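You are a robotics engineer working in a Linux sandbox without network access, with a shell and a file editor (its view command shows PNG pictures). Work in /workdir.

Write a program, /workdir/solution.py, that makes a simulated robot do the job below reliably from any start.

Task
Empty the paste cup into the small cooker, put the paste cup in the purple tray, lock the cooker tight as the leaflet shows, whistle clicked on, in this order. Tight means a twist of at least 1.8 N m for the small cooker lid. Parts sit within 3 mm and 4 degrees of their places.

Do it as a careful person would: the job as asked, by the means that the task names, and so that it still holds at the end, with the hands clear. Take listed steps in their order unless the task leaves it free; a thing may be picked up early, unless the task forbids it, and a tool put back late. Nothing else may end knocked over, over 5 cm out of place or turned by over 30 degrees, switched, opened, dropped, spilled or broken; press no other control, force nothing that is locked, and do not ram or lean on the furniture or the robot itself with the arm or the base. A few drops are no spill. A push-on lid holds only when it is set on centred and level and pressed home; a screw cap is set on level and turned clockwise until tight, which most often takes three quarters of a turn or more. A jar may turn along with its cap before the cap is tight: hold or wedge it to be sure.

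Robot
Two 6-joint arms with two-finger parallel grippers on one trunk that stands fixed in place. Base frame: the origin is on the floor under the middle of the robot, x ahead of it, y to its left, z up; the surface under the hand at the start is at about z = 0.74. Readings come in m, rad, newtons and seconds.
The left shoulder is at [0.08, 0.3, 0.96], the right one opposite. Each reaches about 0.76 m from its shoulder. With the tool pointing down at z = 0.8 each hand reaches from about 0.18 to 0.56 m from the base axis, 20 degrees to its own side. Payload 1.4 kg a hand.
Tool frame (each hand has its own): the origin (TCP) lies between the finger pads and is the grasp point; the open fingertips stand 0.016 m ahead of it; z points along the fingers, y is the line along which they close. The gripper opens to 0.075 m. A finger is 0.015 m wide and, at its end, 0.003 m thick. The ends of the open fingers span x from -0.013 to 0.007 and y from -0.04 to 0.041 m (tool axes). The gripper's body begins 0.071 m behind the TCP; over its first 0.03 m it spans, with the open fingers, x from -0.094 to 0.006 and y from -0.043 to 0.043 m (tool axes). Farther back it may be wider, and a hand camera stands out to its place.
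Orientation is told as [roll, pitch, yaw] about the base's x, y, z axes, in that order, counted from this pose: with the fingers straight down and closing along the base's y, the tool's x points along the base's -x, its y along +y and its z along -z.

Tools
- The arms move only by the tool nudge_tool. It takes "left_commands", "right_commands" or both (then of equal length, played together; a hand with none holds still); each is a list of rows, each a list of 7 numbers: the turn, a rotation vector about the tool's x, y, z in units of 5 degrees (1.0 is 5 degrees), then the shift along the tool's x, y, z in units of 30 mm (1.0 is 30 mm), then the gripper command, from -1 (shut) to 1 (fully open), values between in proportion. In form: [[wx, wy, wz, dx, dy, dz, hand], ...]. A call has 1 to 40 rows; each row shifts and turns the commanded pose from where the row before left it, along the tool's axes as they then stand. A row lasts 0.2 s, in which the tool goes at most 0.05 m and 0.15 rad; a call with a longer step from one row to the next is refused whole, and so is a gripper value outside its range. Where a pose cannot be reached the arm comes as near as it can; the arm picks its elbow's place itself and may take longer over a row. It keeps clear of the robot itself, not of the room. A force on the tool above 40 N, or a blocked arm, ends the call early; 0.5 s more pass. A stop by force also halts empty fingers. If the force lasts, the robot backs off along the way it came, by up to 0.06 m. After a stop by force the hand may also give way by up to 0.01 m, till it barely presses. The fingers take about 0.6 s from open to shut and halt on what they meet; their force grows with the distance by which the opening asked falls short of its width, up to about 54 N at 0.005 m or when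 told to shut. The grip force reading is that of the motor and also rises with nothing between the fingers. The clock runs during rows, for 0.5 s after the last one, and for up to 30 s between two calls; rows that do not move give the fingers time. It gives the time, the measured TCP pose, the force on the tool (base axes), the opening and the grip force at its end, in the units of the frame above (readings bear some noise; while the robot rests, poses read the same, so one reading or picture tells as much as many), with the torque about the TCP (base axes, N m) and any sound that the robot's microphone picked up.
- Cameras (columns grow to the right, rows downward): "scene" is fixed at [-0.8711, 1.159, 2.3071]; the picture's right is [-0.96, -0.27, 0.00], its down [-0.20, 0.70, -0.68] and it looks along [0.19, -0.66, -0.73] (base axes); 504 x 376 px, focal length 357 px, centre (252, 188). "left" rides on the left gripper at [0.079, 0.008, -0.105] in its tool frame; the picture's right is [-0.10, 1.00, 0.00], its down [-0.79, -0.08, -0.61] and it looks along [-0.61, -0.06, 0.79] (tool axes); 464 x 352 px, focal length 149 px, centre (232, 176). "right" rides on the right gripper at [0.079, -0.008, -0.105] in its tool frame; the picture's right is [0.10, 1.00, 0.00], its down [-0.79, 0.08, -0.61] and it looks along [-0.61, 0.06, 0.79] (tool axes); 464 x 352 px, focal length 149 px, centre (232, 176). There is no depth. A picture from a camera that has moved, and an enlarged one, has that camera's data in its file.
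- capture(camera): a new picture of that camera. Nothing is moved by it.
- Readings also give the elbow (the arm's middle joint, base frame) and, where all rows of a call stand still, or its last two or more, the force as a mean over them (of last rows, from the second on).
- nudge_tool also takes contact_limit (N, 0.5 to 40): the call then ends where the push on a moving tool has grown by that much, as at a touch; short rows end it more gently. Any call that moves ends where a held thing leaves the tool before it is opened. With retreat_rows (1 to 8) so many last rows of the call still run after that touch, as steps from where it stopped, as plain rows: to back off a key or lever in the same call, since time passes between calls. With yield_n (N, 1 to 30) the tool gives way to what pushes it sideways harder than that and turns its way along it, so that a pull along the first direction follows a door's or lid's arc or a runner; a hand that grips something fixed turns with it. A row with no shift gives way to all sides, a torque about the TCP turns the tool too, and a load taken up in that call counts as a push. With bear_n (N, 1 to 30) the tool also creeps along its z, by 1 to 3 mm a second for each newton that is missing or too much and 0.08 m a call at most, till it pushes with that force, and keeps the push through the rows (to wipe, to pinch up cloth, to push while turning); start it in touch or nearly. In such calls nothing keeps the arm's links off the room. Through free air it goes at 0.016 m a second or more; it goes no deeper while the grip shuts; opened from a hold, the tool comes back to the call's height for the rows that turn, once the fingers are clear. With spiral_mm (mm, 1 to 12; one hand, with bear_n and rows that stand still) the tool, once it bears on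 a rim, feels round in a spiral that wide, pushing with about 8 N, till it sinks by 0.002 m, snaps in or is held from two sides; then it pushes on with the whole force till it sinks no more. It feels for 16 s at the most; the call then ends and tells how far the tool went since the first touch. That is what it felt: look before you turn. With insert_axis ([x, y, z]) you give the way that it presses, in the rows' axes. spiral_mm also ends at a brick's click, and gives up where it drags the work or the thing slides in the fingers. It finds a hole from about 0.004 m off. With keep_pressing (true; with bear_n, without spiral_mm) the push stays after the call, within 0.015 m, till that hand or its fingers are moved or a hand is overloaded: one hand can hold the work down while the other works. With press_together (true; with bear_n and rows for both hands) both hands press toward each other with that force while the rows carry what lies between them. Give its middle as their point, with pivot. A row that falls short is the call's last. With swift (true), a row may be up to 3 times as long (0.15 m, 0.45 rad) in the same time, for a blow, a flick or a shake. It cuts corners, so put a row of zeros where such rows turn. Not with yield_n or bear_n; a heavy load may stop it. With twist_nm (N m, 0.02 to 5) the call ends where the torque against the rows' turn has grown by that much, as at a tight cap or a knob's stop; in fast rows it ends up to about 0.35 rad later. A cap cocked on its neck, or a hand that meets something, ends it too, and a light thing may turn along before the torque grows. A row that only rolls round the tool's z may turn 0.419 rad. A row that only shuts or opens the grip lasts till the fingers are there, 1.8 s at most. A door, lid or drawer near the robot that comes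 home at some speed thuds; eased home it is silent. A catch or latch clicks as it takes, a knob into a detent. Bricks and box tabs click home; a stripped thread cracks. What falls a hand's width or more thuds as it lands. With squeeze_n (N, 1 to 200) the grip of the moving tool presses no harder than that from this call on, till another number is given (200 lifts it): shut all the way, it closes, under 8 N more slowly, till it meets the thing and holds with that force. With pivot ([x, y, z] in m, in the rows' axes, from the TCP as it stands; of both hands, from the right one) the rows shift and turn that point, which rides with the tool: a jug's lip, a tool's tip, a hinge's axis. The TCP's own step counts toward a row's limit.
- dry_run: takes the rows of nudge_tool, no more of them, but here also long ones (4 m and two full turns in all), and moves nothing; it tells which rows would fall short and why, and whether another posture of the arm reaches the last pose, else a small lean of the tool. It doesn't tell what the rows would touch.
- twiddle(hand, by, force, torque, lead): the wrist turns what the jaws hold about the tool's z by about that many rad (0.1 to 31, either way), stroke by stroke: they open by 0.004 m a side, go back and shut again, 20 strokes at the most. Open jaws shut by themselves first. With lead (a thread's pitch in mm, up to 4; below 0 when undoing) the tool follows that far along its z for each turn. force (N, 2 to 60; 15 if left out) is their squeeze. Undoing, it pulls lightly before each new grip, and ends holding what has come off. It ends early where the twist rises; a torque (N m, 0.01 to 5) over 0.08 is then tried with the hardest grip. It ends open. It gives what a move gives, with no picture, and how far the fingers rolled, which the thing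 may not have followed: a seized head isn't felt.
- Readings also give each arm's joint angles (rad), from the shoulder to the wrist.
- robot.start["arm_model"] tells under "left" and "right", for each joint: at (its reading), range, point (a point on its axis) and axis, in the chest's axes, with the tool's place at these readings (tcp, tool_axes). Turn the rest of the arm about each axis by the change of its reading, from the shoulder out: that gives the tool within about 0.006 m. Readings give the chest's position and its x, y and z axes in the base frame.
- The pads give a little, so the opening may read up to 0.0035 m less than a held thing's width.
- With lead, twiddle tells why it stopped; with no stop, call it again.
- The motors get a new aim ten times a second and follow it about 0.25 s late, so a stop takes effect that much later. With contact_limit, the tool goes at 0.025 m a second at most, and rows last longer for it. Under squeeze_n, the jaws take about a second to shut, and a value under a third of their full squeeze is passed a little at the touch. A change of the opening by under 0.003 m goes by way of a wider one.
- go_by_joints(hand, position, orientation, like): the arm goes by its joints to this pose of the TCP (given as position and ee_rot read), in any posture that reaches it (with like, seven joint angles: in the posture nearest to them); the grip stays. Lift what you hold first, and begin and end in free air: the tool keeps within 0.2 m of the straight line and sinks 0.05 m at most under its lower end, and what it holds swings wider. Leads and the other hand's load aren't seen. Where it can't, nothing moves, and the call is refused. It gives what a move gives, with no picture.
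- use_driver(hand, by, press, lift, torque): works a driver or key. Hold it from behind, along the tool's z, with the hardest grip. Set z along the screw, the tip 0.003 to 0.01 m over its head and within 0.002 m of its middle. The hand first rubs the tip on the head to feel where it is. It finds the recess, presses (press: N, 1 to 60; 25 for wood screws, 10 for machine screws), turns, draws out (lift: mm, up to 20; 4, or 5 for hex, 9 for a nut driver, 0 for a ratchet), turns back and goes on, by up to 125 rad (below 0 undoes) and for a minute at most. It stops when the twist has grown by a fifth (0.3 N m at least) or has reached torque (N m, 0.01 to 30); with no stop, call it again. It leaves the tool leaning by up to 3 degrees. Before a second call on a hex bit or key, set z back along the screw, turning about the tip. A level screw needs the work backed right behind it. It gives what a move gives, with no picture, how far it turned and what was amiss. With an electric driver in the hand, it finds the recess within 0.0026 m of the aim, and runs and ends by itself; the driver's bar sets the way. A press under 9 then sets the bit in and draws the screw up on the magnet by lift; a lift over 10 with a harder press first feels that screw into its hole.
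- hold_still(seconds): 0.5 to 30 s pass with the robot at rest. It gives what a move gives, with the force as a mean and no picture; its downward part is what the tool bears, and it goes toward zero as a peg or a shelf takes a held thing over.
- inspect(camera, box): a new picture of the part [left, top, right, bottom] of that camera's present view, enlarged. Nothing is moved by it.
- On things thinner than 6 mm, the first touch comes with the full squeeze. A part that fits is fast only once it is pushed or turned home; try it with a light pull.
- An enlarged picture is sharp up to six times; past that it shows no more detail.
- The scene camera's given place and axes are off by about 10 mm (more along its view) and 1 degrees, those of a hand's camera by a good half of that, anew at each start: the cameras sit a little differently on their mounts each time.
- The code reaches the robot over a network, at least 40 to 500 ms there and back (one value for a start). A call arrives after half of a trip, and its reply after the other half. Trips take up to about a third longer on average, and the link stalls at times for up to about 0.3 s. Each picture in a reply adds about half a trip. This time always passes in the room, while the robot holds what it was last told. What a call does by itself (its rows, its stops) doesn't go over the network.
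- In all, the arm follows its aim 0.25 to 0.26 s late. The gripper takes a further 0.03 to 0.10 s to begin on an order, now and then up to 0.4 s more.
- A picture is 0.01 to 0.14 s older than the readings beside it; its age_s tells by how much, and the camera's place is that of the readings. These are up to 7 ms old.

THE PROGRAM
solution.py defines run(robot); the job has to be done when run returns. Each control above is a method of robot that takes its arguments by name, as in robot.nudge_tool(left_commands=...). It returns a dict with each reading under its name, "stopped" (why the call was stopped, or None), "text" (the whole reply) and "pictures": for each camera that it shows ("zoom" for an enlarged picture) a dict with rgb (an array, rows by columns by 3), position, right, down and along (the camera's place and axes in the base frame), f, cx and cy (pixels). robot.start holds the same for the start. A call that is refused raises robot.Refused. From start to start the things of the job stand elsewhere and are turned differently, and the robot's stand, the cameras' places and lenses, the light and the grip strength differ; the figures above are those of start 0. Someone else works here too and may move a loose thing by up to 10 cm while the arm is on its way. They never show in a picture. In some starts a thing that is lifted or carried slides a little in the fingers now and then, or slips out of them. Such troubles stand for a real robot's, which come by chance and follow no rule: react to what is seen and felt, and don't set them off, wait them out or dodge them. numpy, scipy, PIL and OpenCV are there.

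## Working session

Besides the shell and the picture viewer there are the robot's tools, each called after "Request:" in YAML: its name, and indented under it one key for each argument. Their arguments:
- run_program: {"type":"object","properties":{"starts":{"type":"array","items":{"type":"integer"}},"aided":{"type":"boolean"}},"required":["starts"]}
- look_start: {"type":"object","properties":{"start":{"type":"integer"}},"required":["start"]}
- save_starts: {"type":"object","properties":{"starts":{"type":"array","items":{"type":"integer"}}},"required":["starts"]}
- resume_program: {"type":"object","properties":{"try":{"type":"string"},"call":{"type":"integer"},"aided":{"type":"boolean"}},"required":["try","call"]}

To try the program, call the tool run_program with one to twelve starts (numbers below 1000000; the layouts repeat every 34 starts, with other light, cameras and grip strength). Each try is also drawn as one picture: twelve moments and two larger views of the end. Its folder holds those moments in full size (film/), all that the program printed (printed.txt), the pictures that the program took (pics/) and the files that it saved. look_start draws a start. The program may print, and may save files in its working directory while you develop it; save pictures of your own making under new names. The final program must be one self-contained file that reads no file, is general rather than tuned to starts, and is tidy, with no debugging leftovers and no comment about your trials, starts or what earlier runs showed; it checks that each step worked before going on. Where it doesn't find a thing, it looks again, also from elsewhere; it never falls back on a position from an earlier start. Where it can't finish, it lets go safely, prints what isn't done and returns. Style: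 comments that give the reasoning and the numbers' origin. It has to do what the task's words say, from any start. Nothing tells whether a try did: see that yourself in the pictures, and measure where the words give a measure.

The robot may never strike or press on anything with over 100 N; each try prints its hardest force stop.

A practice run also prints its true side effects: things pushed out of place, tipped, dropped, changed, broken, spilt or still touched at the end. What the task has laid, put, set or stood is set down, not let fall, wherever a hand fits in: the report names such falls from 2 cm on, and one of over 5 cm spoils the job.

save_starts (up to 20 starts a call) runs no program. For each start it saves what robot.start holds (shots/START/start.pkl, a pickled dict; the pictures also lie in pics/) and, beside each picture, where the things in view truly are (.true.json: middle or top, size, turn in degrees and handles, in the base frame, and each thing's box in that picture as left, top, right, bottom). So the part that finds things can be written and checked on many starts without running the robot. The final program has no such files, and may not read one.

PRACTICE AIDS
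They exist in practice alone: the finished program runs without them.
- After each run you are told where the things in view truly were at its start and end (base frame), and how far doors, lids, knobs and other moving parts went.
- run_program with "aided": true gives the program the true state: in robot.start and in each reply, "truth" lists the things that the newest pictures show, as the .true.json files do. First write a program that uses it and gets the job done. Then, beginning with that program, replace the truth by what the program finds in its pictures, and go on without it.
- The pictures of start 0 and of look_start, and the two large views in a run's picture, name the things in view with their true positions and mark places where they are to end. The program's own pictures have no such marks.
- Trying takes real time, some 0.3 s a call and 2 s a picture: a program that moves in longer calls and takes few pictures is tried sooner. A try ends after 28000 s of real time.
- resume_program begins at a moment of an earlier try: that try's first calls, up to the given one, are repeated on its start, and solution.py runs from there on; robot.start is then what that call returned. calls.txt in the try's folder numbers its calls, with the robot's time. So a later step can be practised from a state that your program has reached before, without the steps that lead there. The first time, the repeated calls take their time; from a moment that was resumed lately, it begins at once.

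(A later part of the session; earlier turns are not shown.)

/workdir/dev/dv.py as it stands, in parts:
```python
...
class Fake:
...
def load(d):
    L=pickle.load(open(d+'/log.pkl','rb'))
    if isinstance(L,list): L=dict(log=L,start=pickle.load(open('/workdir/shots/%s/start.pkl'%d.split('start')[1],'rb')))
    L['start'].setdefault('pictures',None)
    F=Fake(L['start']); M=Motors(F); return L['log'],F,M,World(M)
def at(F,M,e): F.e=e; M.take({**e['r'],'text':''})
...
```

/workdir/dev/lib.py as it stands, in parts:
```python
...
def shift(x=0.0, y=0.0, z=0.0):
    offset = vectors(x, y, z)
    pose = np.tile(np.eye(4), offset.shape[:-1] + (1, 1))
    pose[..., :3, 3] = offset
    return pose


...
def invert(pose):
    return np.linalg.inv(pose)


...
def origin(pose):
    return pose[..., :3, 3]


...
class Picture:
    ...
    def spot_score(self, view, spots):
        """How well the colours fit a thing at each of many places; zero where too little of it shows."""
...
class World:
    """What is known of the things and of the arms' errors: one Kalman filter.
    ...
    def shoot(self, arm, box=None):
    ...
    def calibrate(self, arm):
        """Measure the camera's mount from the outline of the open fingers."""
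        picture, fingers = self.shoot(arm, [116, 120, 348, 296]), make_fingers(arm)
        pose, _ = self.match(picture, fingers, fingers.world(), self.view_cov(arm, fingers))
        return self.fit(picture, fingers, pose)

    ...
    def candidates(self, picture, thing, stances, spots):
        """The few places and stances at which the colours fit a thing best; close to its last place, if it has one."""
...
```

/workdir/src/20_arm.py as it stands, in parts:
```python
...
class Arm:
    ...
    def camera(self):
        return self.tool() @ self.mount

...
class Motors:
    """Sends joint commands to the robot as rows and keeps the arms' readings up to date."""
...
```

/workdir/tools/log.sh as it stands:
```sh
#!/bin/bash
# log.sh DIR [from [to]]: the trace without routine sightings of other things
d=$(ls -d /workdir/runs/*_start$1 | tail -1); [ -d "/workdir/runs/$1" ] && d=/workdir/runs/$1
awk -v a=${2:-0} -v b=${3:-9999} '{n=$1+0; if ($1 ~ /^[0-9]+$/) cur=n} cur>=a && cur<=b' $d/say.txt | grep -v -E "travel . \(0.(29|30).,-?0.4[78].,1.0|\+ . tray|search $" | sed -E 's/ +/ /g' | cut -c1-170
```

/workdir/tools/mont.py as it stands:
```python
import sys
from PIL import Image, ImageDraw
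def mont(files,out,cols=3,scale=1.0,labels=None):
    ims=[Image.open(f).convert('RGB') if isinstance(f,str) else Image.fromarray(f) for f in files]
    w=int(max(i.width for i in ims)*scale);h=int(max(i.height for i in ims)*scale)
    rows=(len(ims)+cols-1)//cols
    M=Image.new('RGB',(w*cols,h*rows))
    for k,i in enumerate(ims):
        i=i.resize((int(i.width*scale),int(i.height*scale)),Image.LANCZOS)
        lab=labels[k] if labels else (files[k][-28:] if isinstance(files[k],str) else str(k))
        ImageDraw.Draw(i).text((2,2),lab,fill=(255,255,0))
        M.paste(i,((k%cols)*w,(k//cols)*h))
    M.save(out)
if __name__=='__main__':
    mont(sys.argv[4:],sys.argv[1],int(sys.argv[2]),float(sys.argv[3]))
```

Request:
run_program:
  starts: [10,11,13,15,16,17,18,19]
  aided: true

```text
start 10: the program ran to its end; ended at 373 s after 173 calls; force stops 0; side effects: none; picture: runs/038_start10/film.png
truly, at the start (base frame, m): paste cup middle [0.395, -0.183, 0.776], turned -85.0 degrees; small cooker middle [0.459, -0.007, 0.794], turned 150.0 degrees; kanji tray top [0.452, 0.349, 0.744], turned -171.0 degrees; gasket middle [0.461, 0.295, 0.757], turned -171.0 degrees; small cooker lid middle [0.527, -0.431, 0.765], turned 18.0 degrees; red-topped whistle middle [0.498, 0.442, 0.759], turned 9.0 degrees; purple tray middle [0.452, 0.349, 0.747], turned -171.0 degrees; leaflet middle [0.737, -0.035, 0.873], turned -90.0 degrees
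truly, at the end (base frame, m): paste cup middle [0.367, 0.436, 0.78], turned -13.0 degrees; small cooker middle [0.457, -0.006, 0.794], turned 144.0 degrees; kanji tray top [0.452, 0.349, 0.744], turned -171.0 degrees; small cooker lid middle [0.45, -0.004, 0.862], turned 146.0 degrees; red-topped whistle middle [0.502, -0.039, 0.889], turned -63.0 degrees; purple tray middle [0.452, 0.349, 0.747], turned -171.0 degrees
All steps are done.

start 11: the program ran to its end; ended at 339 s after 158 calls; force stops 0; side effects: none; picture: runs/038_start11/film.png
truly, at the start (base frame, m): paste cup middle [0.268, -0.098, 0.776], turned -88.0 degrees; small cooker middle [0.369, 0.065, 0.794], turned -174.0 degrees; kanji tray top [0.416, 0.439, 0.744], turned -92.0 degrees; gasket middle [0.471, 0.438, 0.757], turned -92.0 degrees; small cooker lid middle [0.398, -0.32, 0.765], turned -82.0 degrees; red-topped whistle middle [0.332, 0.502, 0.759], turned 88.0 degrees; purple tray middle [0.416, 0.439, 0.747], turned -92.0 degrees; leaflet middle [0.671, 0.003, 0.873], turned -90.0 degrees
truly, at the end (base frame, m): paste cup middle [0.311, 0.38, 0.78], turned 121.0 degrees; small cooker middle [0.368, 0.065, 0.794], turned -176.0 degrees; kanji tray top [0.416, 0.439, 0.744], turned -92.0 degrees; small cooker lid middle [0.36, 0.064, 0.862], turned -176.0 degrees; red-topped whistle middle [0.423, 0.068, 0.889], turned 2.0 degrees; purple tray middle [0.416, 0.439, 0.747], turned -92.0 degrees
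All steps are done.

start 13: the program ran to its end; ended at 647 s after 250 calls; force stops 0; side effects: none; picture: runs/038_start13/film.png
truly, at the start (base frame, m): paste cup middle [0.437, -0.265, 0.776], turned -90.0 degrees; small cooker middle [0.509, -0.107, 0.794], turned 150.0 degrees; kanji tray top [0.542, 0.276, 0.744], turned 102.0 degrees; gasket middle [0.488, 0.265, 0.757], turned 102.0 degrees; small cooker lid middle [0.505, -0.479, 0.765], turned -84.0 degrees; red-topped whistle middle [0.638, 0.235, 0.759], turned -78.0 degrees; purple tray middle [0.542, 0.276, 0.747], turned 102.0 degrees; leaflet middle [0.787, -0.135, 0.873], turned -90.0 degrees
truly, at the end (base frame, m): paste cup middle [0.638, 0.362, 0.78], turned -37.0 degrees; small cooker middle [0.505, -0.106, 0.794], turned 143.0 degrees; kanji tray top [0.542, 0.276, 0.744], turned 102.0 degrees; small cooker lid middle [0.499, -0.102, 0.862], turned 144.0 degrees; red-topped whistle middle [0.549, -0.139, 0.889], turned -122.0 degrees
Trouble: stopped in row 10 (left hand): the arm was blocked; the commanded pose is now the measured one.
Trouble: the gasket does not lie in its seat.
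All steps are done.

start 15: the program ran to its end; ended at 520 s after 146 calls; force stops 0; side effects: none; picture: runs/038_start15/film.png
truly, at the start (base frame, m): paste cup middle [0.446, -0.179, 0.776], turned -81.0 degrees; small cooker middle [0.509, -0.007, 0.794], turned 150.0 degrees; kanji tray top [0.485, 0.351, 0.744], turned 157.0 degrees; gasket middle [0.463, 0.3, 0.757], turned 157.0 degrees; small cooker lid middle [0.448, -0.407, 0.765], turned -91.0 degrees; purple tray middle [0.485, 0.351, 0.747], turned 157.0 degrees
truly, at the end (base frame, m): paste cup middle [0.469, 0.47, 0.78], turned -17.0 degrees; small cooker middle [0.509, -0.008, 0.794], turned 150.0 degrees; kanji tray top [0.485, 0.351, 0.744], turned 157.0 degrees; gasket middle [0.557, -0.034, 0.848], turned 137.0 degrees; small cooker lid middle [0.441, -0.105, 0.806], turned 163.0 degrees; red-topped whistle middle [0.574, 0.405, 0.759], turned -23.0 degrees; purple tray middle [0.485, 0.351, 0.747], turned 157.0 degrees; leaflet middle [0.787, -0.035, 0.873], turned -90.0 degrees
Trouble: stopped in row 1 (left hand): the held thing left the tool; the commanded pose is now the measured one.
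Trouble: stopped in row 9 (left hand): the held thing left the tool; the commanded pose is now the measured one.
Trouble: the lid has left the hand.
Trouble: no grasp leads on with the lid.

start 16: the program ran to its end; ended at 723 s after 286 calls; force stops 0; side effects: none; picture: runs/038_start16/film.png
truly, at the start (base frame, m): paste cup middle [0.457, -0.297, 0.776], turned -73.0 degrees; small cooker middle [0.499, -0.115, 0.794], turned 175.0 degrees; kanji tray top [0.499, 0.164, 0.744], turned -179.0 degrees; gasket middle [0.5, 0.109, 0.757], turned -179.0 degrees; small cooker lid middle [0.482, -0.455, 0.765], turned 179.0 degrees; red-topped whistle middle [0.558, 0.25, 0.759], turned 1.0 degrees; purple tray middle [0.499, 0.164, 0.747], turned -179.0 degrees; leaflet middle [0.787, -0.185, 0.873], turned -90.0 degrees
truly, at the end (base frame, m): paste cup middle [0.436, 0.265, 0.78], turned -21.0 degrees; small cooker middle [0.498, -0.115, 0.794], turned 174.0 degrees; kanji tray top [0.503, 0.161, 0.744], turned -178.0 degrees; small cooker lid middle [0.49, -0.116, 0.862], turned 175.0 degrees; red-topped whistle middle [0.553, -0.121, 0.889], turned 113.0 degrees
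Trouble: stopped in row 9 (right hand): the held thing left the tool; the commanded pose is now the measured one.
Trouble: the gasket does not lie in its seat.
Trouble: stopped in row 11 (right hand): the held thing left the tool; the commanded pose is now the measured one.
All steps are done.

start 17: the program ran to its end; ended at 131 s after 41 calls; force stops 0; side effects: kanji cup is still touched; picture: runs/038_start17/film.png
truly, at the start (base frame, m): paste cup middle [0.355, -0.273, 0.776], turned -90.0 degrees; small cooker middle [0.409, -0.107, 0.794], turned 150.0 degrees; kanji tray top [0.41, 0.261, 0.744], turned 107.0 degrees; gasket middle [0.357, 0.246, 0.757], turned 107.0 degrees; small cooker lid middle [0.39, -0.432, 0.765], turned 171.0 degrees; red-topped whistle middle [0.509, 0.228, 0.759], turned -73.0 degrees; purple tray middle [0.41, 0.261, 0.747], turned 107.0 degrees; leaflet middle [0.687, -0.135, 0.873], turned -90.0 degrees
truly, at the end (base frame, m): paste cup middle [0.404, 0.515, 0.855], turned -11.0 degrees; small cooker middle [0.409, -0.107, 0.794], turned 150.0 degrees; kanji tray top [0.41, 0.261, 0.744], turned 107.0 degrees; gasket middle [0.357, 0.246, 0.757], turned 107.0 degrees; small cooker lid middle [0.39, -0.432, 0.765], turned 171.0 degrees; red-topped whistle middle [0.509, 0.228, 0.759], turned -73.0 degrees; purple tray middle [0.41, 0.261, 0.747], turned 107.0 degrees
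Trouble: the cup cannot be brought to its place as it is held.
Trouble: the cup cannot be brought to its place as it is held.
Trouble: the cup cannot be brought to its place as it is held.
Trouble: the cup cannot be brought to its place as it is held.

start 18: the program ran to its end; ended at 355 s after 153 calls; force stops 0; side effects: none; picture: runs/038_start18/film.png
truly, at the start (base frame, m): paste cup middle [0.428, -0.224, 0.776], turned -84.0 degrees; small cooker middle [0.509, -0.057, 0.794], turned 150.0 degrees; kanji tray top [0.489, 0.205, 0.744], turned -90.0 degrees; gasket middle [0.544, 0.205, 0.757], turned -90.0 degrees; small cooker lid middle [0.503, -0.464, 0.765], turned 176.0 degrees; red-topped whistle middle [0.404, 0.266, 0.759], turned 90.0 degrees; purple tray middle [0.489, 0.205, 0.747], turned -90.0 degrees; leaflet middle [0.787, -0.085, 0.873], turned -90.0 degrees
truly, at the end (base frame, m): paste cup middle [0.376, 0.142, 0.78], turned -46.0 degrees; small cooker middle [0.509, -0.056, 0.794], turned 146.0 degrees; kanji tray top [0.489, 0.205, 0.744], turned -90.0 degrees; small cooker lid middle [0.501, -0.053, 0.862], turned 148.0 degrees; red-topped whistle middle [0.554, -0.087, 0.889], turned 61.0 degrees
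All steps are done.

start 19: the program ran to its end; ended at 293 s after 111 calls; force stops 0; side effects: none; picture: runs/038_start19/film.png
truly, at the start (base frame, m): paste cup middle [0.429, -0.274, 0.776], turned -167.0 degrees; small cooker middle [0.495, -0.071, 0.794], turned -170.0 degrees; kanji tray top [0.507, 0.236, 0.744], turned 169.0 degrees; gasket middle [0.497, 0.182, 0.757], turned 169.0 degrees; small cooker lid middle [0.534, -0.45, 0.765], turned 3.0 degrees; red-topped whistle middle [0.583, 0.308, 0.759], turned -11.0 degrees; purple tray middle [0.507, 0.236, 0.747], turned 169.0 degrees
truly, at the end (base frame, m): paste cup middle [0.429, -0.274, 0.776], turned -167.0 degrees; small cooker middle [0.495, -0.071, 0.794], turned -170.0 degrees; kanji tray top [0.507, 0.236, 0.744], turned 169.0 degrees; gasket middle [0.497, 0.182, 0.757], turned 169.0 degrees; small cooker lid middle [0.534, -0.45, 0.765], turned 3.0 degrees; red-topped whistle middle [0.583, 0.308, 0.759], turned -11.0 degrees; purple tray middle [0.507, 0.236, 0.747], turned 169.0 degrees
Trouble: not found: cup, lid, pot.
Trouble: not found: cup, lid, pot.
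Trouble: not found: cup, lid, pot.
Trouble: not found: cup, lid, pot.
```

```bash
cd /workdir; tools/log.sh 038_start19 0 16 2>/dev/null | cut -c1-140 | head -60; echo; tools/log.sh 038_start17 20 41 2>/dev/null | head -50
```

```text
 0 0.0 survey
 3 3.1 travel r (0.328,-0.298,1.080) t19 miss(0.4,-0.4,0.4,0.1,-0.0,0.4)
 4 3.1 travel l (0.329,0.300,1.082) t20 miss(-0.0,-0.0,-0.3,0.3,0.1,-0.1)
 5 3.1 + l gasket s1.0 at(0.4968,0.1760,0.7526) l0.4 err(-0.2,-6.0,-1.4) 0.98/0.61 !0
 6 12.0 travel r (0.349,-0.099,1.048) t17 miss(0.1,0.2,0.1,-0.0,0.3,-0.2)
 7 12.0 + r gasket s1.0 at(0.5014,0.1853,0.7538) l0.5 err(4.4,3.3,-0.2) 0.92/0.62 !2
 8 16.5 travel l (0.349,0.099,1.050) t17 miss(-0.0,0.4,-0.5,0.5,-0.3,0.2)
 9 16.5 + l gasket s1.0 at(0.4987,0.1804,0.7535) l0.1 err(1.7,-1.6,-0.5) 0.95/0.60 !2
 9 16.5 + l whistle s0.9 at(0.5849,0.3049,0.7440) l0.0 err(1.9,-3.1,0.0) 0.87/0.40 !0
 9 16.5 TROUBLE no free way was found
 10 23.1 travel l (0.439,0.422,1.000) t11 miss(0.2,-0.3,0.5,-0.3,0.2,-0.1)
 11 23.1 + l gasket s1.0 at(0.4972,0.1823,0.7539) l0.1 err(0.2,0.3,-0.1) 0.94/0.71 !3
 11 23.1 + l whistle s0.9 at(0.5823,0.3085,0.7440) l0.0 err(-0.7,0.5,-0.0) 0.82/0.45 !0
 12 27.2 travel r (0.421,-0.203,1.020) t12 miss(-0.4,-0.3,0.5,-0.3,-0.3,-0.0)
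 13 27.2 + r gasket s1.0 at(0.4974,0.1825,0.7537) l0.0 err(0.4,0.5,-0.3) 0.92/0.66 !1
 13 27.2 + r whistle s0.9 at(0.5820,0.3086,0.7440) l0.0 err(-1.0,0.6,-0.0) 0.89/0.61 !0
 14 31.8 travel l (0.419,0.200,1.017) t11 miss(-0.0,-0.1,0.9,-0.5,-0.1,0.3)
 15 31.8 + l gasket s1.0 at(0.4972,0.1830,0.7537) l0.1 err(0.2,1.0,-0.3) 0.89/0.64 !1
 15 31.8 + l whistle s0.9 at(0.5817,0.3089,0.7440) l0.0 err(-1.3,0.9,-0.0) 0.87/0.51 !0
 15 31.8 TROUBLE no free way was found
 16 37.4 travel l (0.499,0.148,0.992) t32 miss(-0.2,-0.1,-0.3,0.2,-0.1,-0.4)

 20 51.5 + l cup s0.4 at(0.5029,-0.0825,0.8788) l29.6 tilt30 mid(1.1,0.2,-1.9) 1.00/0.42 !0
 21 51.5 + r pot s0.8 at(0.4583,-0.1354,0.7400)y150.2 l0.2 err(2.5,-1.4,-0.0)y0.2 0.72/0.53 1.00/0.75 !2
 21 51.5 + r gasket s1.0 at(0.3579,0.2447,0.7530) l0.2 err(0.9,-1.3,-1.0) 0.62/0.24 !1
 21 51.5 MISS r whistle s0.9 at(0.5082,0.2258,0.7440) l0.0 0.49/0.05 !1
 28 87.0 + l cup s0.3 at(0.4896,-0.1079,0.8506) l11.0 err(1.6,1.1,-11.4) 0.47/0.26 !5
 28 87.0 stow_cup
 28 87.0 set_down cup 
 28 87.0 carry cup 
 28 87.0 TROUBLE the cup cannot be brought to its place as it is held
 28 87.0 recover 
 29 95.4 straight l to(0.488,-0.110,0.970) miss(-0.2,0.4,-1.2) rot(0.0,-0.4,0.5)
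 31 107.1 travel l (0.325,0.522,0.876) t57 miss(0.2,-0.7,-0.5,0.1,-0.3,0.5)
 32 109.4 travel r (0.329,-0.298,1.080) t19 miss(0.0,-0.2,0.2,0.1,0.6,-0.1)
 33 109.4 + r pot s1.0 at(0.4582,-0.1362,0.7399)y150.1 l0.2 err(2.5,-2.2,-0.1)y0.1 0.84/0.60 0.98/0.97 !7
 33 109.4 + r lid s0.7 at(0.4544,-0.4425,0.7401)y171.9 l0.1 err(2.7,-0.8,0.1)y0.9 0.88/0.75 0.48/0.78 !3
 33 109.4 + r gasket s0.6 at(0.3574,0.2442,0.7528) l0.3 err(0.4,-1.8,-1.2) 0.90/0.64 !2
 33 109.4 + r whistle s0.9 at(0.5081,0.2252,0.7439) l0.0 err(-0.9,-2.8,-0.1) 0.91/0.42 !3
 33 109.4 stow_cup
 33 109.4 set_down cup 
 33 109.4 carry cup 
 33 109.4 TROUBLE the cup cannot be brought to its place as it is held
 33 109.4 recover 
 35 119.9 travel l (0.404,0.520,0.872) t58 miss(0.1,0.0,-0.8,0.5,-0.1,0.7)
 36 122.2 travel r (0.330,-0.299,1.079) t19 miss(-0.1,-0.0,0.3,-0.2,0.4,0.2)
 37 122.2 + r pot s1.0 at(0.4582,-0.1360,0.7399)y149.9 l0.2 err(2.5,-2.0,-0.1)y-0.1 0.86/0.61 1.00/0.97 !1
 37 122.2 + r lid s0.7 at(0.4542,-0.4425,0.7401)y172.3 l0.1 err(2.5,-0.7,0.1)y1.3 0.90/0.76 0.82/0.82 !3
 37 122.2 + r gasket s0.5 at(0.3575,0.2448,0.7532) l0.3 err(0.5,-1.2,-0.8) 0.89/0.68 !0
 37 122.2 + r whistle s0.9 at(0.5085,0.2252,0.7439) l0.1 err(-0.5,-2.8,-0.1) 0.89/0.47 !1
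 37 122.2 set_down cup 
 37 122.2 carry cup 
 37 122.2 TROUBLE the cup cannot be brought to its place as it is held
 37 122.2 recover 
 39 128.2 travel l (0.402,0.517,0.869) t57 miss(-0.1,0.1,-0.3,0.5,-0.1,-0.1)
 40 130.5 travel r (0.329,-0.300,1.081) t20 miss(-0.4,-0.3,0.2,0.0,0.6,-0.3)
 41 130.5 + r pot s1.0 at(0.4583,-0.1362,0.7399)y149.8 l0.1 err(2.6,-2.2,-0.1)y-0.2 0.83/0.60 0.98/0.97 !1
 41 130.5 + r lid s0.7 at(0.4543,-0.4425,0.7401)y172.5 l0.1 err(2.6,-0.7,0.1)y1.5 0.93/0.76 0.85/0.79 !1
 41 130.5 + r gasket s0.5 at(0.3577,0.2450,0.7534) l0.3 err(0.7,-1.0,-0.6) 0.89/0.68 !0
 41 130.5 + r whistle s0.9 at(0.5088,0.2253,0.7439) l0.1 err(-0.2,-2.7,-0.1) 0.95/0.48 !0
 41 130.5 stow_cup
 41 130.5 set_down cup 
 41 130.5 carry cup 
 41 130.5 TROUBLE the cup cannot be brought to its place as it is held
ABORTED
real 407 s, 41 calls, 14 pictures {'inspect': 10, 'nudge_tool': 323, 'capture': 15} cpu 41
```

```bash
cd /workdir; cd runs/038_start19; ls v0*.jpg | head -20; python3 ../../tools/mont.py ../../tmp/m.png 2 0.8 $(ls v0*.jpg | head -4)
```

```text
v004.jpg
v005.jpg
v007.jpg
v009.jpg
v011.jpg
v013.jpg
v015.jpg
v017.jpg
v019.jpg
v021.jpg
v023.jpg
v025.jpg
v027.jpg
v031.jpg
v033.jpg
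v035.jpg
v037.jpg
v039.jpg
v041.jpg
v043.jpg
```

View /workdir/tmp/m.png

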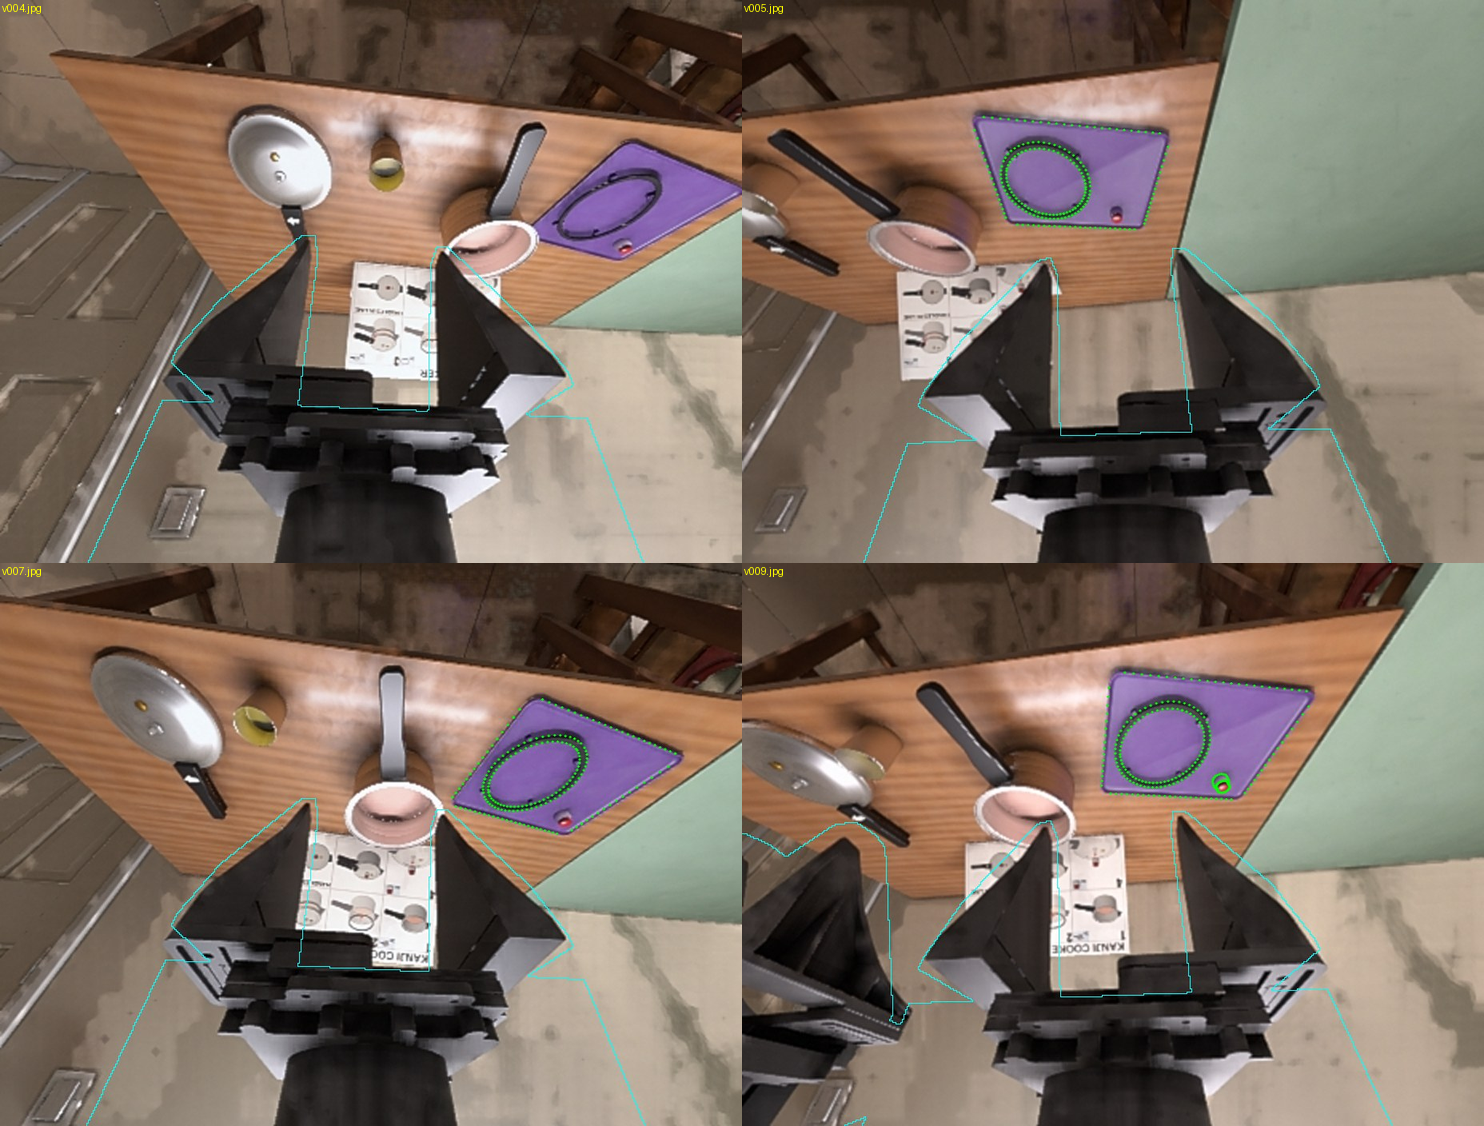

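```bash
cd /workdir; cat dev/dv.py | head -60; cat > dev/t_leaf.py <<'P'
import sys,glob; sys.path[:0]=['/workdir/dev']
from dv import *
for d in sorted(glob.glob('/workdir/runs/0[23]*')):
    try: L=pickle.load(open(d+'/log.pkl','rb'))
    except Exception: continue
    if len(L['log'])<5 or L['log'][0]['n']!=1: continue
    tr=[e['truth']['leaflet'] for e in L['log'] if 'leaflet' in e['truth']]
    if not tr: continue
    L['start']['pictures']=None; F=Fake(L['start']); M=Motors(F); W=World(M)
    for e in L['log'][:2]: at(F,M,e); W.calibrate(M.arms[e['h']=='right'])
    o=[]
    for e in L['log'][2:5]:
        if e['box']: continue
        at(F,M,e); pic=W.shoot(M.arms[e['h']=='right']); W.leaflet.pose=None
        c=W.candidates(pic,W.leaflet,shift(z=[0]),W.leaflet.spots)
        o.append(e['h'][0]+' '+' '.join('(%.0f,%.0f)%.2f'%(*(origin(f)[:2]-tr[0]['centre'][:2])*1e3,pic.spot_score(invert(pic.arm.camera())@f,W.leaflet.spots)) for f,s in c))
    print(d[-11:],tr[0]['centre'][:2],' | '.join(o),flush=True)
P
python3 dev/t_leaf.py
```

```text
"offline helpers"
import sys,pickle,time; sys.path[:0]=['/workdir/dev','/workdir/tools']
from lib import *
import lib
from mont import mont
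np.set_printoptions(precision=4,suppress=True,linewidth=200)
wrap=lambda a:(a+np.pi)%(2*np.pi)-np.pi
NAMES={'tray':'purple tray','lid':'small cooker lid','pot':'small cooker','cup':'paste cup','gasket':'gasket','whistle':'red-topped whistle','leaflet':'leaflet'}
def true_pose(truth,name):
    o=truth.get(NAMES.get(name))
    if o is None: return None
    a=o['yaw']*DEG; off={'pot':0.054,'lid':0.0625}.get(name,0); x,y=o['centre'][0]-off*np.cos(a),o['centre'][1]-off*np.sin(a)
    if name=='leaflet': return upright(x-0.0965,y,.74,0)
    return upright(x,y,o['foot_top_z'][0],a if name in('pot','lid','tray') else 0)
class Fake:
    def __init__(s,start): s.start=start; s.e=None
    def capture(s,**k): return {'pictures':{'x':s.e['cam']}}
    inspect=capture
def load(d):
    L=pickle.load(open(d+'/log.pkl','rb'))
    if isinstance(L,list): L=dict(log=L,start=pickle.load(open('/workdir/shots/%s/start.pkl'%d.split('start')[1],'rb')))
    L['start'].setdefault('pictures',None)
    F=Fake(L['start']); M=Motors(F); return L['log'],F,M,World(M)
def at(F,M,e): F.e=e; M.take({**e['r'],'text':''})
def dots(im,px,col,s,r=1.0):
    for u,v in px:
        if abs(u)<3000 and abs(v)<3000: cv2.circle(im,(int(round((u*s-.5)*16)),int(round((v*s-.5)*16))),int(r*16),col,-1,cv2.LINE_AA,4)
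def overlay(W,pic,rgb,things,s=2,mask=True):
    im=cv2.resize(rgb,None,fx=s,fy=s,interpolation=cv2.INTER_CUBIC)
    if mask:
        m=cv2.resize(pic.free,None,fx=s,fy=s,interpolation=cv2.INTER_NEAREST); im[cv2.morphologyEx(m,cv2.MORPH_GRADIENT,np.ones((2,2)))>0]=(0,255,255)
    for t in things:
        if t.pose is None or not t.edges: continue
        rows,_=W.visible(pic,t,t.world())
        if len(rows): dots(im,pic.project(invert(pic.arm.camera())@t.world(),rows[:,:3])[0],(0,255,0),s)
    return im
def err(t,truth):
    T=true_pose(truth,t.name)
    if t.pose is None or T is None: return '-'
    P=t.world(); d=(origin(P)-origin(T))*1e3; a=wrap(heading(P)-heading(T))/DEG
    if t.name=='tray': a=(a+90)%180-90
    return '%s(%.1f,%.1f,%.1f%s)'%(t.name[:3],*d,',%.1f'%a if t.turns else '')
/021_start0 [0.787, -0.185] l (-103,93)0.71 (-475,585)0.67 (-163,-9)0.65 | r (-109,3)0.84 (-481,-45)0.74 (35,-225)0.73 | l (-169,9)0.76
/021_start1 [0.787, -0.085] l (-109,5)1.11 | r (-109,5)1.15 | l (-103,-13)0.87 (-79,179)0.67 (-385,5)0.65
021_start10 [0.737, -0.035] l (-83,-21)0.91 (-95,33)0.82 | r (-119,-45)0.88 | l (-107,-3)0.90 (-119,45)0.84 (-101,141)0.71
021_start11 [0.671, 0.003] l (-83,13)0.75 (157,361)0.72 (-131,25)0.70 | r (-71,55)0.83 (-77,7)0.74 (-65,-95)0.68 | l (-101,13)0.77 (13,175)0.59 (13,283)0.55
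021_start13 [0.787, -0.135] l (-145,-71)0.71 (-481,511)0.68 (-139,85)0.59 | r (-97,7)0.85 (-475,-65)0.63 | l (-163,-23)0.75 (-463,277)0.54
/021_start2 [0.787, -0.185] l (-67,-33)0.81 (-115,63)0.71 (-193,-87)0.70 | r (-97,3)0.91 (47,-225)0.75 (-91,-117)0.72 | l (-217,9)0.73 (-217,-93)0.62 (-223,-159)0.50
/021_start3 [0.737, -0.185] l (-83,-9)0.88 (-77,123)0.85 (-143,171)0.70 | r (-137,15)0.79 (-137,-21)0.79 (-23,-225)0.65 | l (-89,-27)0.60 (-83,597)0.43 (-233,15)0.42
/021_start5 [0.788, -0.211] l (-134,-1)0.86 (-488,539)0.80 (-134,143)0.72 | r (-32,47)0.85 (-32,-145)0.81 (-26,-181)0.81 | l (-116,-25)0.84
/021_start6 [0.687, -0.085] l (-81,-1)0.92 | r (-39,53)0.78 (-33,-163)0.56 | l (-75,-31)0.89 (-81,107)0.71
/021_start7 [0.787, -0.035] l (-67,21)0.72 (-73,57)0.70 (-193,63)0.57 | r (-151,-39)0.70 (-259,153)0.58 (-49,243)0.49 | l (-79,15)0.85 (-79,129)0.80 (-79,219)0.78
/021_start8 [0.723, -0.112] l (-45,14)1.01 | r (-57,14)0.91 (-117,-28)0.71 (-117,38)0.68 | l (-99,-4)0.68 (-63,188)0.62 (-69,308)0.47
/021_start9 [0.787, -0.185] l (-103,81)0.81 (-475,555)0.76 (-163,105)0.73 | r (-73,15)0.89 | l (-229,33)0.63 (-157,33)0.54 (-265,-159)0.52
022_start28 [0.737, -0.135] r (-269,-383)0.38 (-467,-479)0.38 (-311,-401)0.35 | r (-347,-371)0.28 (-251,-299)0.27
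/022_start4 [0.737, -0.135] r (-467,-533)0.45 (-269,-443)0.41 (-77,-437)0.27 | r (-335,-407)0.41 (-275,-383)0.30
/026_start0 [0.787, -0.185] r (-109,3)0.85 (35,-213)0.76 (-481,-45)0.75 | r (-265,27)0.67 (-319,-135)0.50 (-223,-111)0.49
/026_start2 [0.787, -0.185] r (-91,3)0.93 (47,-237)0.73 (-91,-117)0.68 | r (-259,-165)0.55 (-265,-255)0.50 (-199,-45)0.45
/026_start4 [0.737, -0.135] r (-113,19)0.78 (-167,-17)0.59 | l (-77,73)0.81 (-197,-29)0.70 (109,487)0.69 | r (-113,73)0.85 (-113,157)0.65
/026_start5 [0.788, -0.211] r (-26,47)0.88 (-32,-145)0.81 (-86,41)0.75 | l (-134,-1)0.88 (-488,539)0.76 (-134,143)0.74 | r (-80,53)0.76 (-44,59)0.74 (-110,161)0.69
/028_start0 [0.787, -0.185] r (-103,3)0.86 (-481,-45)0.73 (41,-213)0.73 | l (-43,141)0.90 | l (-115,33)0.85 (-43,81)0.78 (-37,171)0.69
/028_start3 [0.737, -0.185] r (-137,-21)0.79 (-23,-153)0.67 (-23,-243)0.63 | l (-83,-9)0.86 (-77,123)0.85 (-143,171)0.67 | l (-179,99)0.56 (-257,-39)0.42 (-257,105)0.37
/028_start5 [0.788, -0.211] r (-26,47)0.86 (-26,-181)0.81 (-86,41)0.75 | l (-134,-1)0.88 (-488,563)0.75 (-134,143)0.74 | l (-362,-73)0.61 (-116,203)0.54 (-332,-1)0.53
/028_start6 [0.687, -0.085] r (-45,53)0.78 (-33,-163)0.56 (-33,-241)0.54 | l (-81,5)0.97 (-75,89)0.79 | r (-81,35)0.78 (75,-43)0.55
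/029_start0 [0.787, -0.185] r (-109,3)0.86 (-481,-51)0.74 (35,-225)0.73 | r (-241,9)0.67 (-223,-111)0.53 (-325,-123)0.52
/029_start1 [0.787, -0.085] r (-109,-1)1.14 | l (-109,5)1.12 | r (-127,5)1.16
029_start14 [0.79, -0.064] r (-52,-4)1.13 | l (-142,38)1.12 | l 
029_start22 [0.787, -0.185] r (-91,9)0.95 (-85,-117)0.78 (47,-213)0.77 | l (-139,123)0.95 (-139,15)0.90 | r (-211,-45)0.52 (-193,-129)0.49 (-325,-147)0.28
/029_start3 [0.737, -0.185] r (-137,-15)0.82 (-17,-153)0.63 (-23,-99)0.59 | l (-83,9)0.86 (-77,123)0.85 (-143,171)0.68 | r (-221,-9)0.81 (-173,-75)0.72
/029_start5 [0.788, -0.211] r (-38,59)0.86 (-38,-169)0.81 (-92,35)0.73 | l (-134,-7)0.85 (-488,539)0.76 (-134,143)0.74 | r (-152,-25)0.68 (-230,-7)0.53
/029_start6 [0.687, -0.085] r (-63,35)0.77 (-33,-109)0.56 (-27,-241)0.52 | l (-81,5)0.97 | r (-75,59)0.76 (81,-43)0.58
/029_start9 [0.787, -0.185] r (-73,21)0.89 | l (-475,543)0.80 (-109,69)0.79 (-103,3)0.77 | r (-247,-51)0.61
/030_start0 [0.787, -0.185] r (-109,3)0.87 (35,-225)0.76 (-481,-51)0.73 | l (-103,87)0.70 (-169,-15)0.65 (-475,555)0.63 | r (-109,81)0.79 (-103,129)0.78 (-217,39)0.70
/030_start1 [0.787, -0.085] r (-109,5)1.16 | l (-103,5)1.10 | r (-127,-1)1.16
030_start14 [0.79, -0.064] r (-52,-10)1.13 | l (-142,38)1.11 | l 
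030_start22 [0.787, -0.185] r (-85,9)0.92 (-85,-117)0.76 (53,-213)0.73 | l (-139,99)0.93 (-133,15)0.89 (-193,165)0.69 | r (-253,-9)0.52 (-217,-21)0.52 (-193,-81)0.51
/030_start3 [0.737, -0.185] r (-137,-15)0.80 (-17,-225)0.62 (-23,-99)0.62 | l (-77,123)0.87 (-83,9)0.86 (-143,171)0.68 | r (-227,15)0.82 (-179,-81)0.73
/030_start5 [0.788, -0.211] r (-32,41)0.88 (-32,-169)0.84 (-92,35)0.74 | l (-134,-7)0.85 (-488,539)0.78 (-134,113)0.73 | r (-158,11)0.74
/030_start6 [0.687, -0.085] r (-39,53)0.78 (-33,-133)0.58 (-27,-241)0.53 | l (-81,5)0.96 | r (-57,35)0.78 (81,-43)0.60
/030_start9 [0.787, -0.185] r (-73,21)0.89 (-55,-159)0.65 | l (-475,543)0.80 (-103,51)0.78 (-163,99)0.71 | r (-253,21)0.64 (-247,-123)0.62
031_start10 [0.737, -0.035] r (-119,-45)0.87 | l (-89,-21)0.88 (-95,27)0.83 | l 
031_start11 [0.671, 0.003] r (-77,49)0.84 (-71,1)0.74 (-65,-95)0.68 | l (-89,13)0.79 (139,361)0.71 (-131,25)0.70 | r (-65,79)0.87 (-59,7)0.83 (-113,19)0.65
031_start12 [0.787, -0.035] r (-109,-3)0.88 (-481,-159)0.64 | l (-85,15)0.86 (-481,381)0.62 | l 
/031_start2 [0.787, -0.185] r (-91,3)0.92 (47,-225)0.70 | r (-265,-147)0.55 (-259,-195)0.53 (-265,-261)0.50
/031_start4 [0.737, -0.135] r (-119,19)0.77 | l (-77,73)0.81 (-197,-35)0.68 (109,481)0.68 | r (-113,49)0.85 (-119,157)0.64
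/031_start5 [0.788, -0.211] r (-32,59)0.86 (-32,-169)0.85 (-86,35)0.75 | l (-134,-1)0.85 (-488,539)0.77 (-134,143)0.74 | r (-44,65)0.80 (-92,209)0.62 (-104,161)0.62
/031_start7 [0.787, -0.035] r (-151,-15)0.69 (-259,153)0.57 (-499,-75)0.56 | l (-73,45)0.77 (-199,63)0.62 (-139,81)0.54 | r (-139,-33)0.87 (-139,27)0.80 (11,-183)0.68
/031_start8 [0.723, -0.112] r (-51,8)0.95 (-117,-40)0.71 | l (-39,8)0.99 | r (-165,-52)0.68 (-159,-136)0.65 (-195,8)0.64
032_start10 [0.737, -0.035] r (-119,-45)0.87 | l (-89,-21)0.88 (-95,27)0.83 | l 
033_start10 [0.737, -0.035] r (-119,-45)0.87 | l (-89,-21)0.88 (-95,27)0.83 | l 
034_start10 [0.737, -0.035] r (-119,-45)0.87 | l (-89,-21)0.88 (-95,27)0.83 | l 
035_start10 [0.737, -0.035] r (-119,-45)0.87 | l (-89,-21)0.88 (-95,27)0.83 | l 
038_start10 [0.737, -0.035] r (-119,-45)0.86 | l (-83,-21)0.94 (-95,21)0.83 | l 
038_start11 [0.671, 0.003] r (-71,55)0.83 (-71,-53)0.69 (-65,-95)0.68 | l (-83,13)0.80 (-131,49)0.69 (145,361)0.68 | r (-65,79)0.87 (-59,31)0.81 (-53,-17)0.81
038_start13 [0.787, -0.135] r (-97,1)0.82 (-475,-65)0.64 (-217,37)0.59 | l (-145,-65)0.71 (-481,511)0.62 (-145,79)0.61 | r (-97,85)0.85 (-97,163)0.77 (-205,55)0.72
038_start15 [0.787, -0.035] r (-61,3)0.82 (-181,-51)0.69 (-463,-201)0.67 | l (-127,15)0.77 (-493,273)0.73 (-493,339)0.72 | r (-91,-27)0.93 (-91,-123)0.82
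038_start16 [0.787, -0.185] r (-73,-87)0.93 (-67,-147)0.89 (-73,21)0.86 | l (-115,-3)0.82 (-115,111)0.81 (-481,561)0.61 | r (-85,9)0.89 (-103,165)0.70 (-103,105)0.70
038_start17 [0.687, -0.135] r (-87,-23)0.78 (21,-239)0.68 (-93,-137)0.61 | l (-93,73)0.84 (-93,-11)0.79 (3,-173)0.64 | r (-105,1)0.77 (21,151)0.62 (-111,91)0.53
038_start18 [0.787, -0.085] r (-127,5)0.82 (-487,-157)0.62 (-247,-7)0.58 | l (-115,-1)0.80 (-481,581)0.58 | r (-247,-13)0.73 (-319,53)0.59 (-331,11)0.59
038_start19 [0.828, -0.113] r (-450,-159)0.88 (-450,-123)0.84 (-54,-21)0.78 | l (-102,-9)0.86 | r (-126,135)0.84 (-126,-63)0.70 (-72,-27)0.64
```

```bash
cd /workdir; python3 - <<'P'
import pickle,glob
seen=set()
for d in sorted(glob.glob('runs/0[23]*')):
    try: L=pickle.load(open(d+'/log.pkl','rb'))
    except Exception: continue
    tr=[e['truth']['leaflet'] for e in L['log'] if 'leaflet' in e['truth']]
    if tr and d.split('start')[1] not in seen: seen.add(d.split('start')[1]); print(d[-8:],{k:v for k,v in tr[0].items() if k not in('name','box')})
P
python3 - <<'P'
import pickle,cv2,numpy as np,sys
sys.path[:0]=['/workdir/tools']
from mont import mont
ims=[]
for d,k in (('038_start19',4),('038_start16',3),('031_start5',2),('031_start7',2),('038_start11',2),('031_start8',3)):
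    L=pickle.load(open('/workdir/runs/%s/log.pkl'%d,'rb')); ims.append(cv2.resize(L['log'][k]['cam']['rgb'][60:280,80:400],None,fx=2,fy=2,interpolation=cv2.INTER_CUBIC))
mont(ims,'/workdir/tmp/m.png',2,1)
P
```

```text
1_start0 {'centre': [0.787, -0.185, 0.873], 'size': [0.42, 0.193, 0.265], 'yaw': -90.0, 'tilt': 0, 'foot_top_z': [0.74, 1.005]}
1_start1 {'centre': [0.787, -0.085, 0.873], 'size': [0.42, 0.193, 0.265], 'yaw': -90.0, 'tilt': 0, 'foot_top_z': [0.74, 1.005]}
_start10 {'centre': [0.737, -0.035, 0.873], 'size': [0.42, 0.193, 0.265], 'yaw': -90.0, 'tilt': 0, 'foot_top_z': [0.74, 1.005]}
_start11 {'centre': [0.671, 0.003, 0.873], 'size': [0.42, 0.193, 0.265], 'yaw': -90.0, 'tilt': 0, 'foot_top_z': [0.74, 1.005]}
_start13 {'centre': [0.787, -0.135, 0.873], 'size': [0.42, 0.193, 0.265], 'yaw': -90.0, 'tilt': 0, 'foot_top_z': [0.74, 1.005]}
1_start2 {'centre': [0.787, -0.185, 0.873], 'size': [0.42, 0.193, 0.265], 'yaw': -90.0, 'tilt': 0, 'foot_top_z': [0.74, 1.005]}
1_start3 {'centre': [0.737, -0.185, 0.873], 'size': [0.42, 0.193, 0.265], 'yaw': -90.0, 'tilt': 0, 'foot_top_z': [0.74, 1.005]}
1_start5 {'centre': [0.788, -0.211, 0.873], 'size': [0.42, 0.193, 0.265], 'yaw': -88.0, 'tilt': 0, 'foot_top_z': [0.74, 1.005]}
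1_start6 {'centre': [0.687, -0.085, 0.873], 'size': [0.42, 0.193, 0.265], 'yaw': -90.0, 'tilt': 0, 'foot_top_z': [0.74, 1.005]}
1_start7 {'centre': [0.787, -0.035, 0.873], 'size': [0.42, 0.193, 0.265], 'yaw': -90.0, 'tilt': 0, 'foot_top_z': [0.74, 1.005]}
1_start8 {'centre': [0.723, -0.112, 0.873], 'size': [0.42, 0.193, 0.265], 'yaw': -88.0, 'tilt': 0, 'foot_top_z': [0.74, 1.005]}
1_start9 {'centre': [0.787, -0.185, 0.873], 'size': [0.42, 0.193, 0.265], 'yaw': -90.0, 'tilt': 0, 'foot_top_z': [0.74, 1.005]}
_start28 {'centre': [0.737, -0.135, 0.873], 'size': [0.42, 0.193, 0.265], 'yaw': -90.0, 'tilt': 0, 'foot_top_z': [0.74, 1.005]}
2_start4 {'centre': [0.737, -0.135, 0.873], 'size': [0.42, 0.193, 0.265], 'yaw': -90.0, 'tilt': 0, 'foot_top_z': [0.74, 1.005]}
_start14 {'centre': [0.79, -0.064, 0.873], 'size': [0.42, 0.193, 0.265], 'yaw': -89.0, 'tilt': 0, 'foot_top_z': [0.74, 1.005]}
_start22 {'centre': [0.787, -0.185, 0.873], 'size': [0.42, 0.193, 0.265], 'yaw': -90.0, 'tilt': 0, 'foot_top_z': [0.74, 1.005]}
_start12 {'centre': [0.787, -0.035, 0.873], 'size': [0.42, 0.193, 0.265], 'yaw': -90.0, 'tilt': 0, 'foot_top_z': [0.74, 1.005]}
_start15 {'centre': [0.787, -0.035, 0.873], 'size': [0.42, 0.193, 0.265], 'yaw': -90.0, 'tilt': 0, 'foot_top_z': [0.74, 1.005]}
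_start16 {'centre': [0.787, -0.185, 0.873], 'size': [0.42, 0.193, 0.265], 'yaw': -90.0, 'tilt': 0, 'foot_top_z': [0.74, 1.005]}
_start17 {'centre': [0.687, -0.135, 0.873], 'size': [0.42, 0.193, 0.265], 'yaw': -90.0, 'tilt': 0, 'foot_top_z': [0.74, 1.005]}
_start18 {'centre': [0.787, -0.085, 0.873], 'size': [0.42, 0.193, 0.265], 'yaw': -90.0, 'tilt': 0, 'foot_top_z': [0.74, 1.005]}
_start19 {'centre': [0.828, -0.113, 0.873], 'size': [0.42, 0.193, 0.265], 'yaw': -93.0, 'tilt': 0, 'foot_top_z': [0.74, 1.005]}
```

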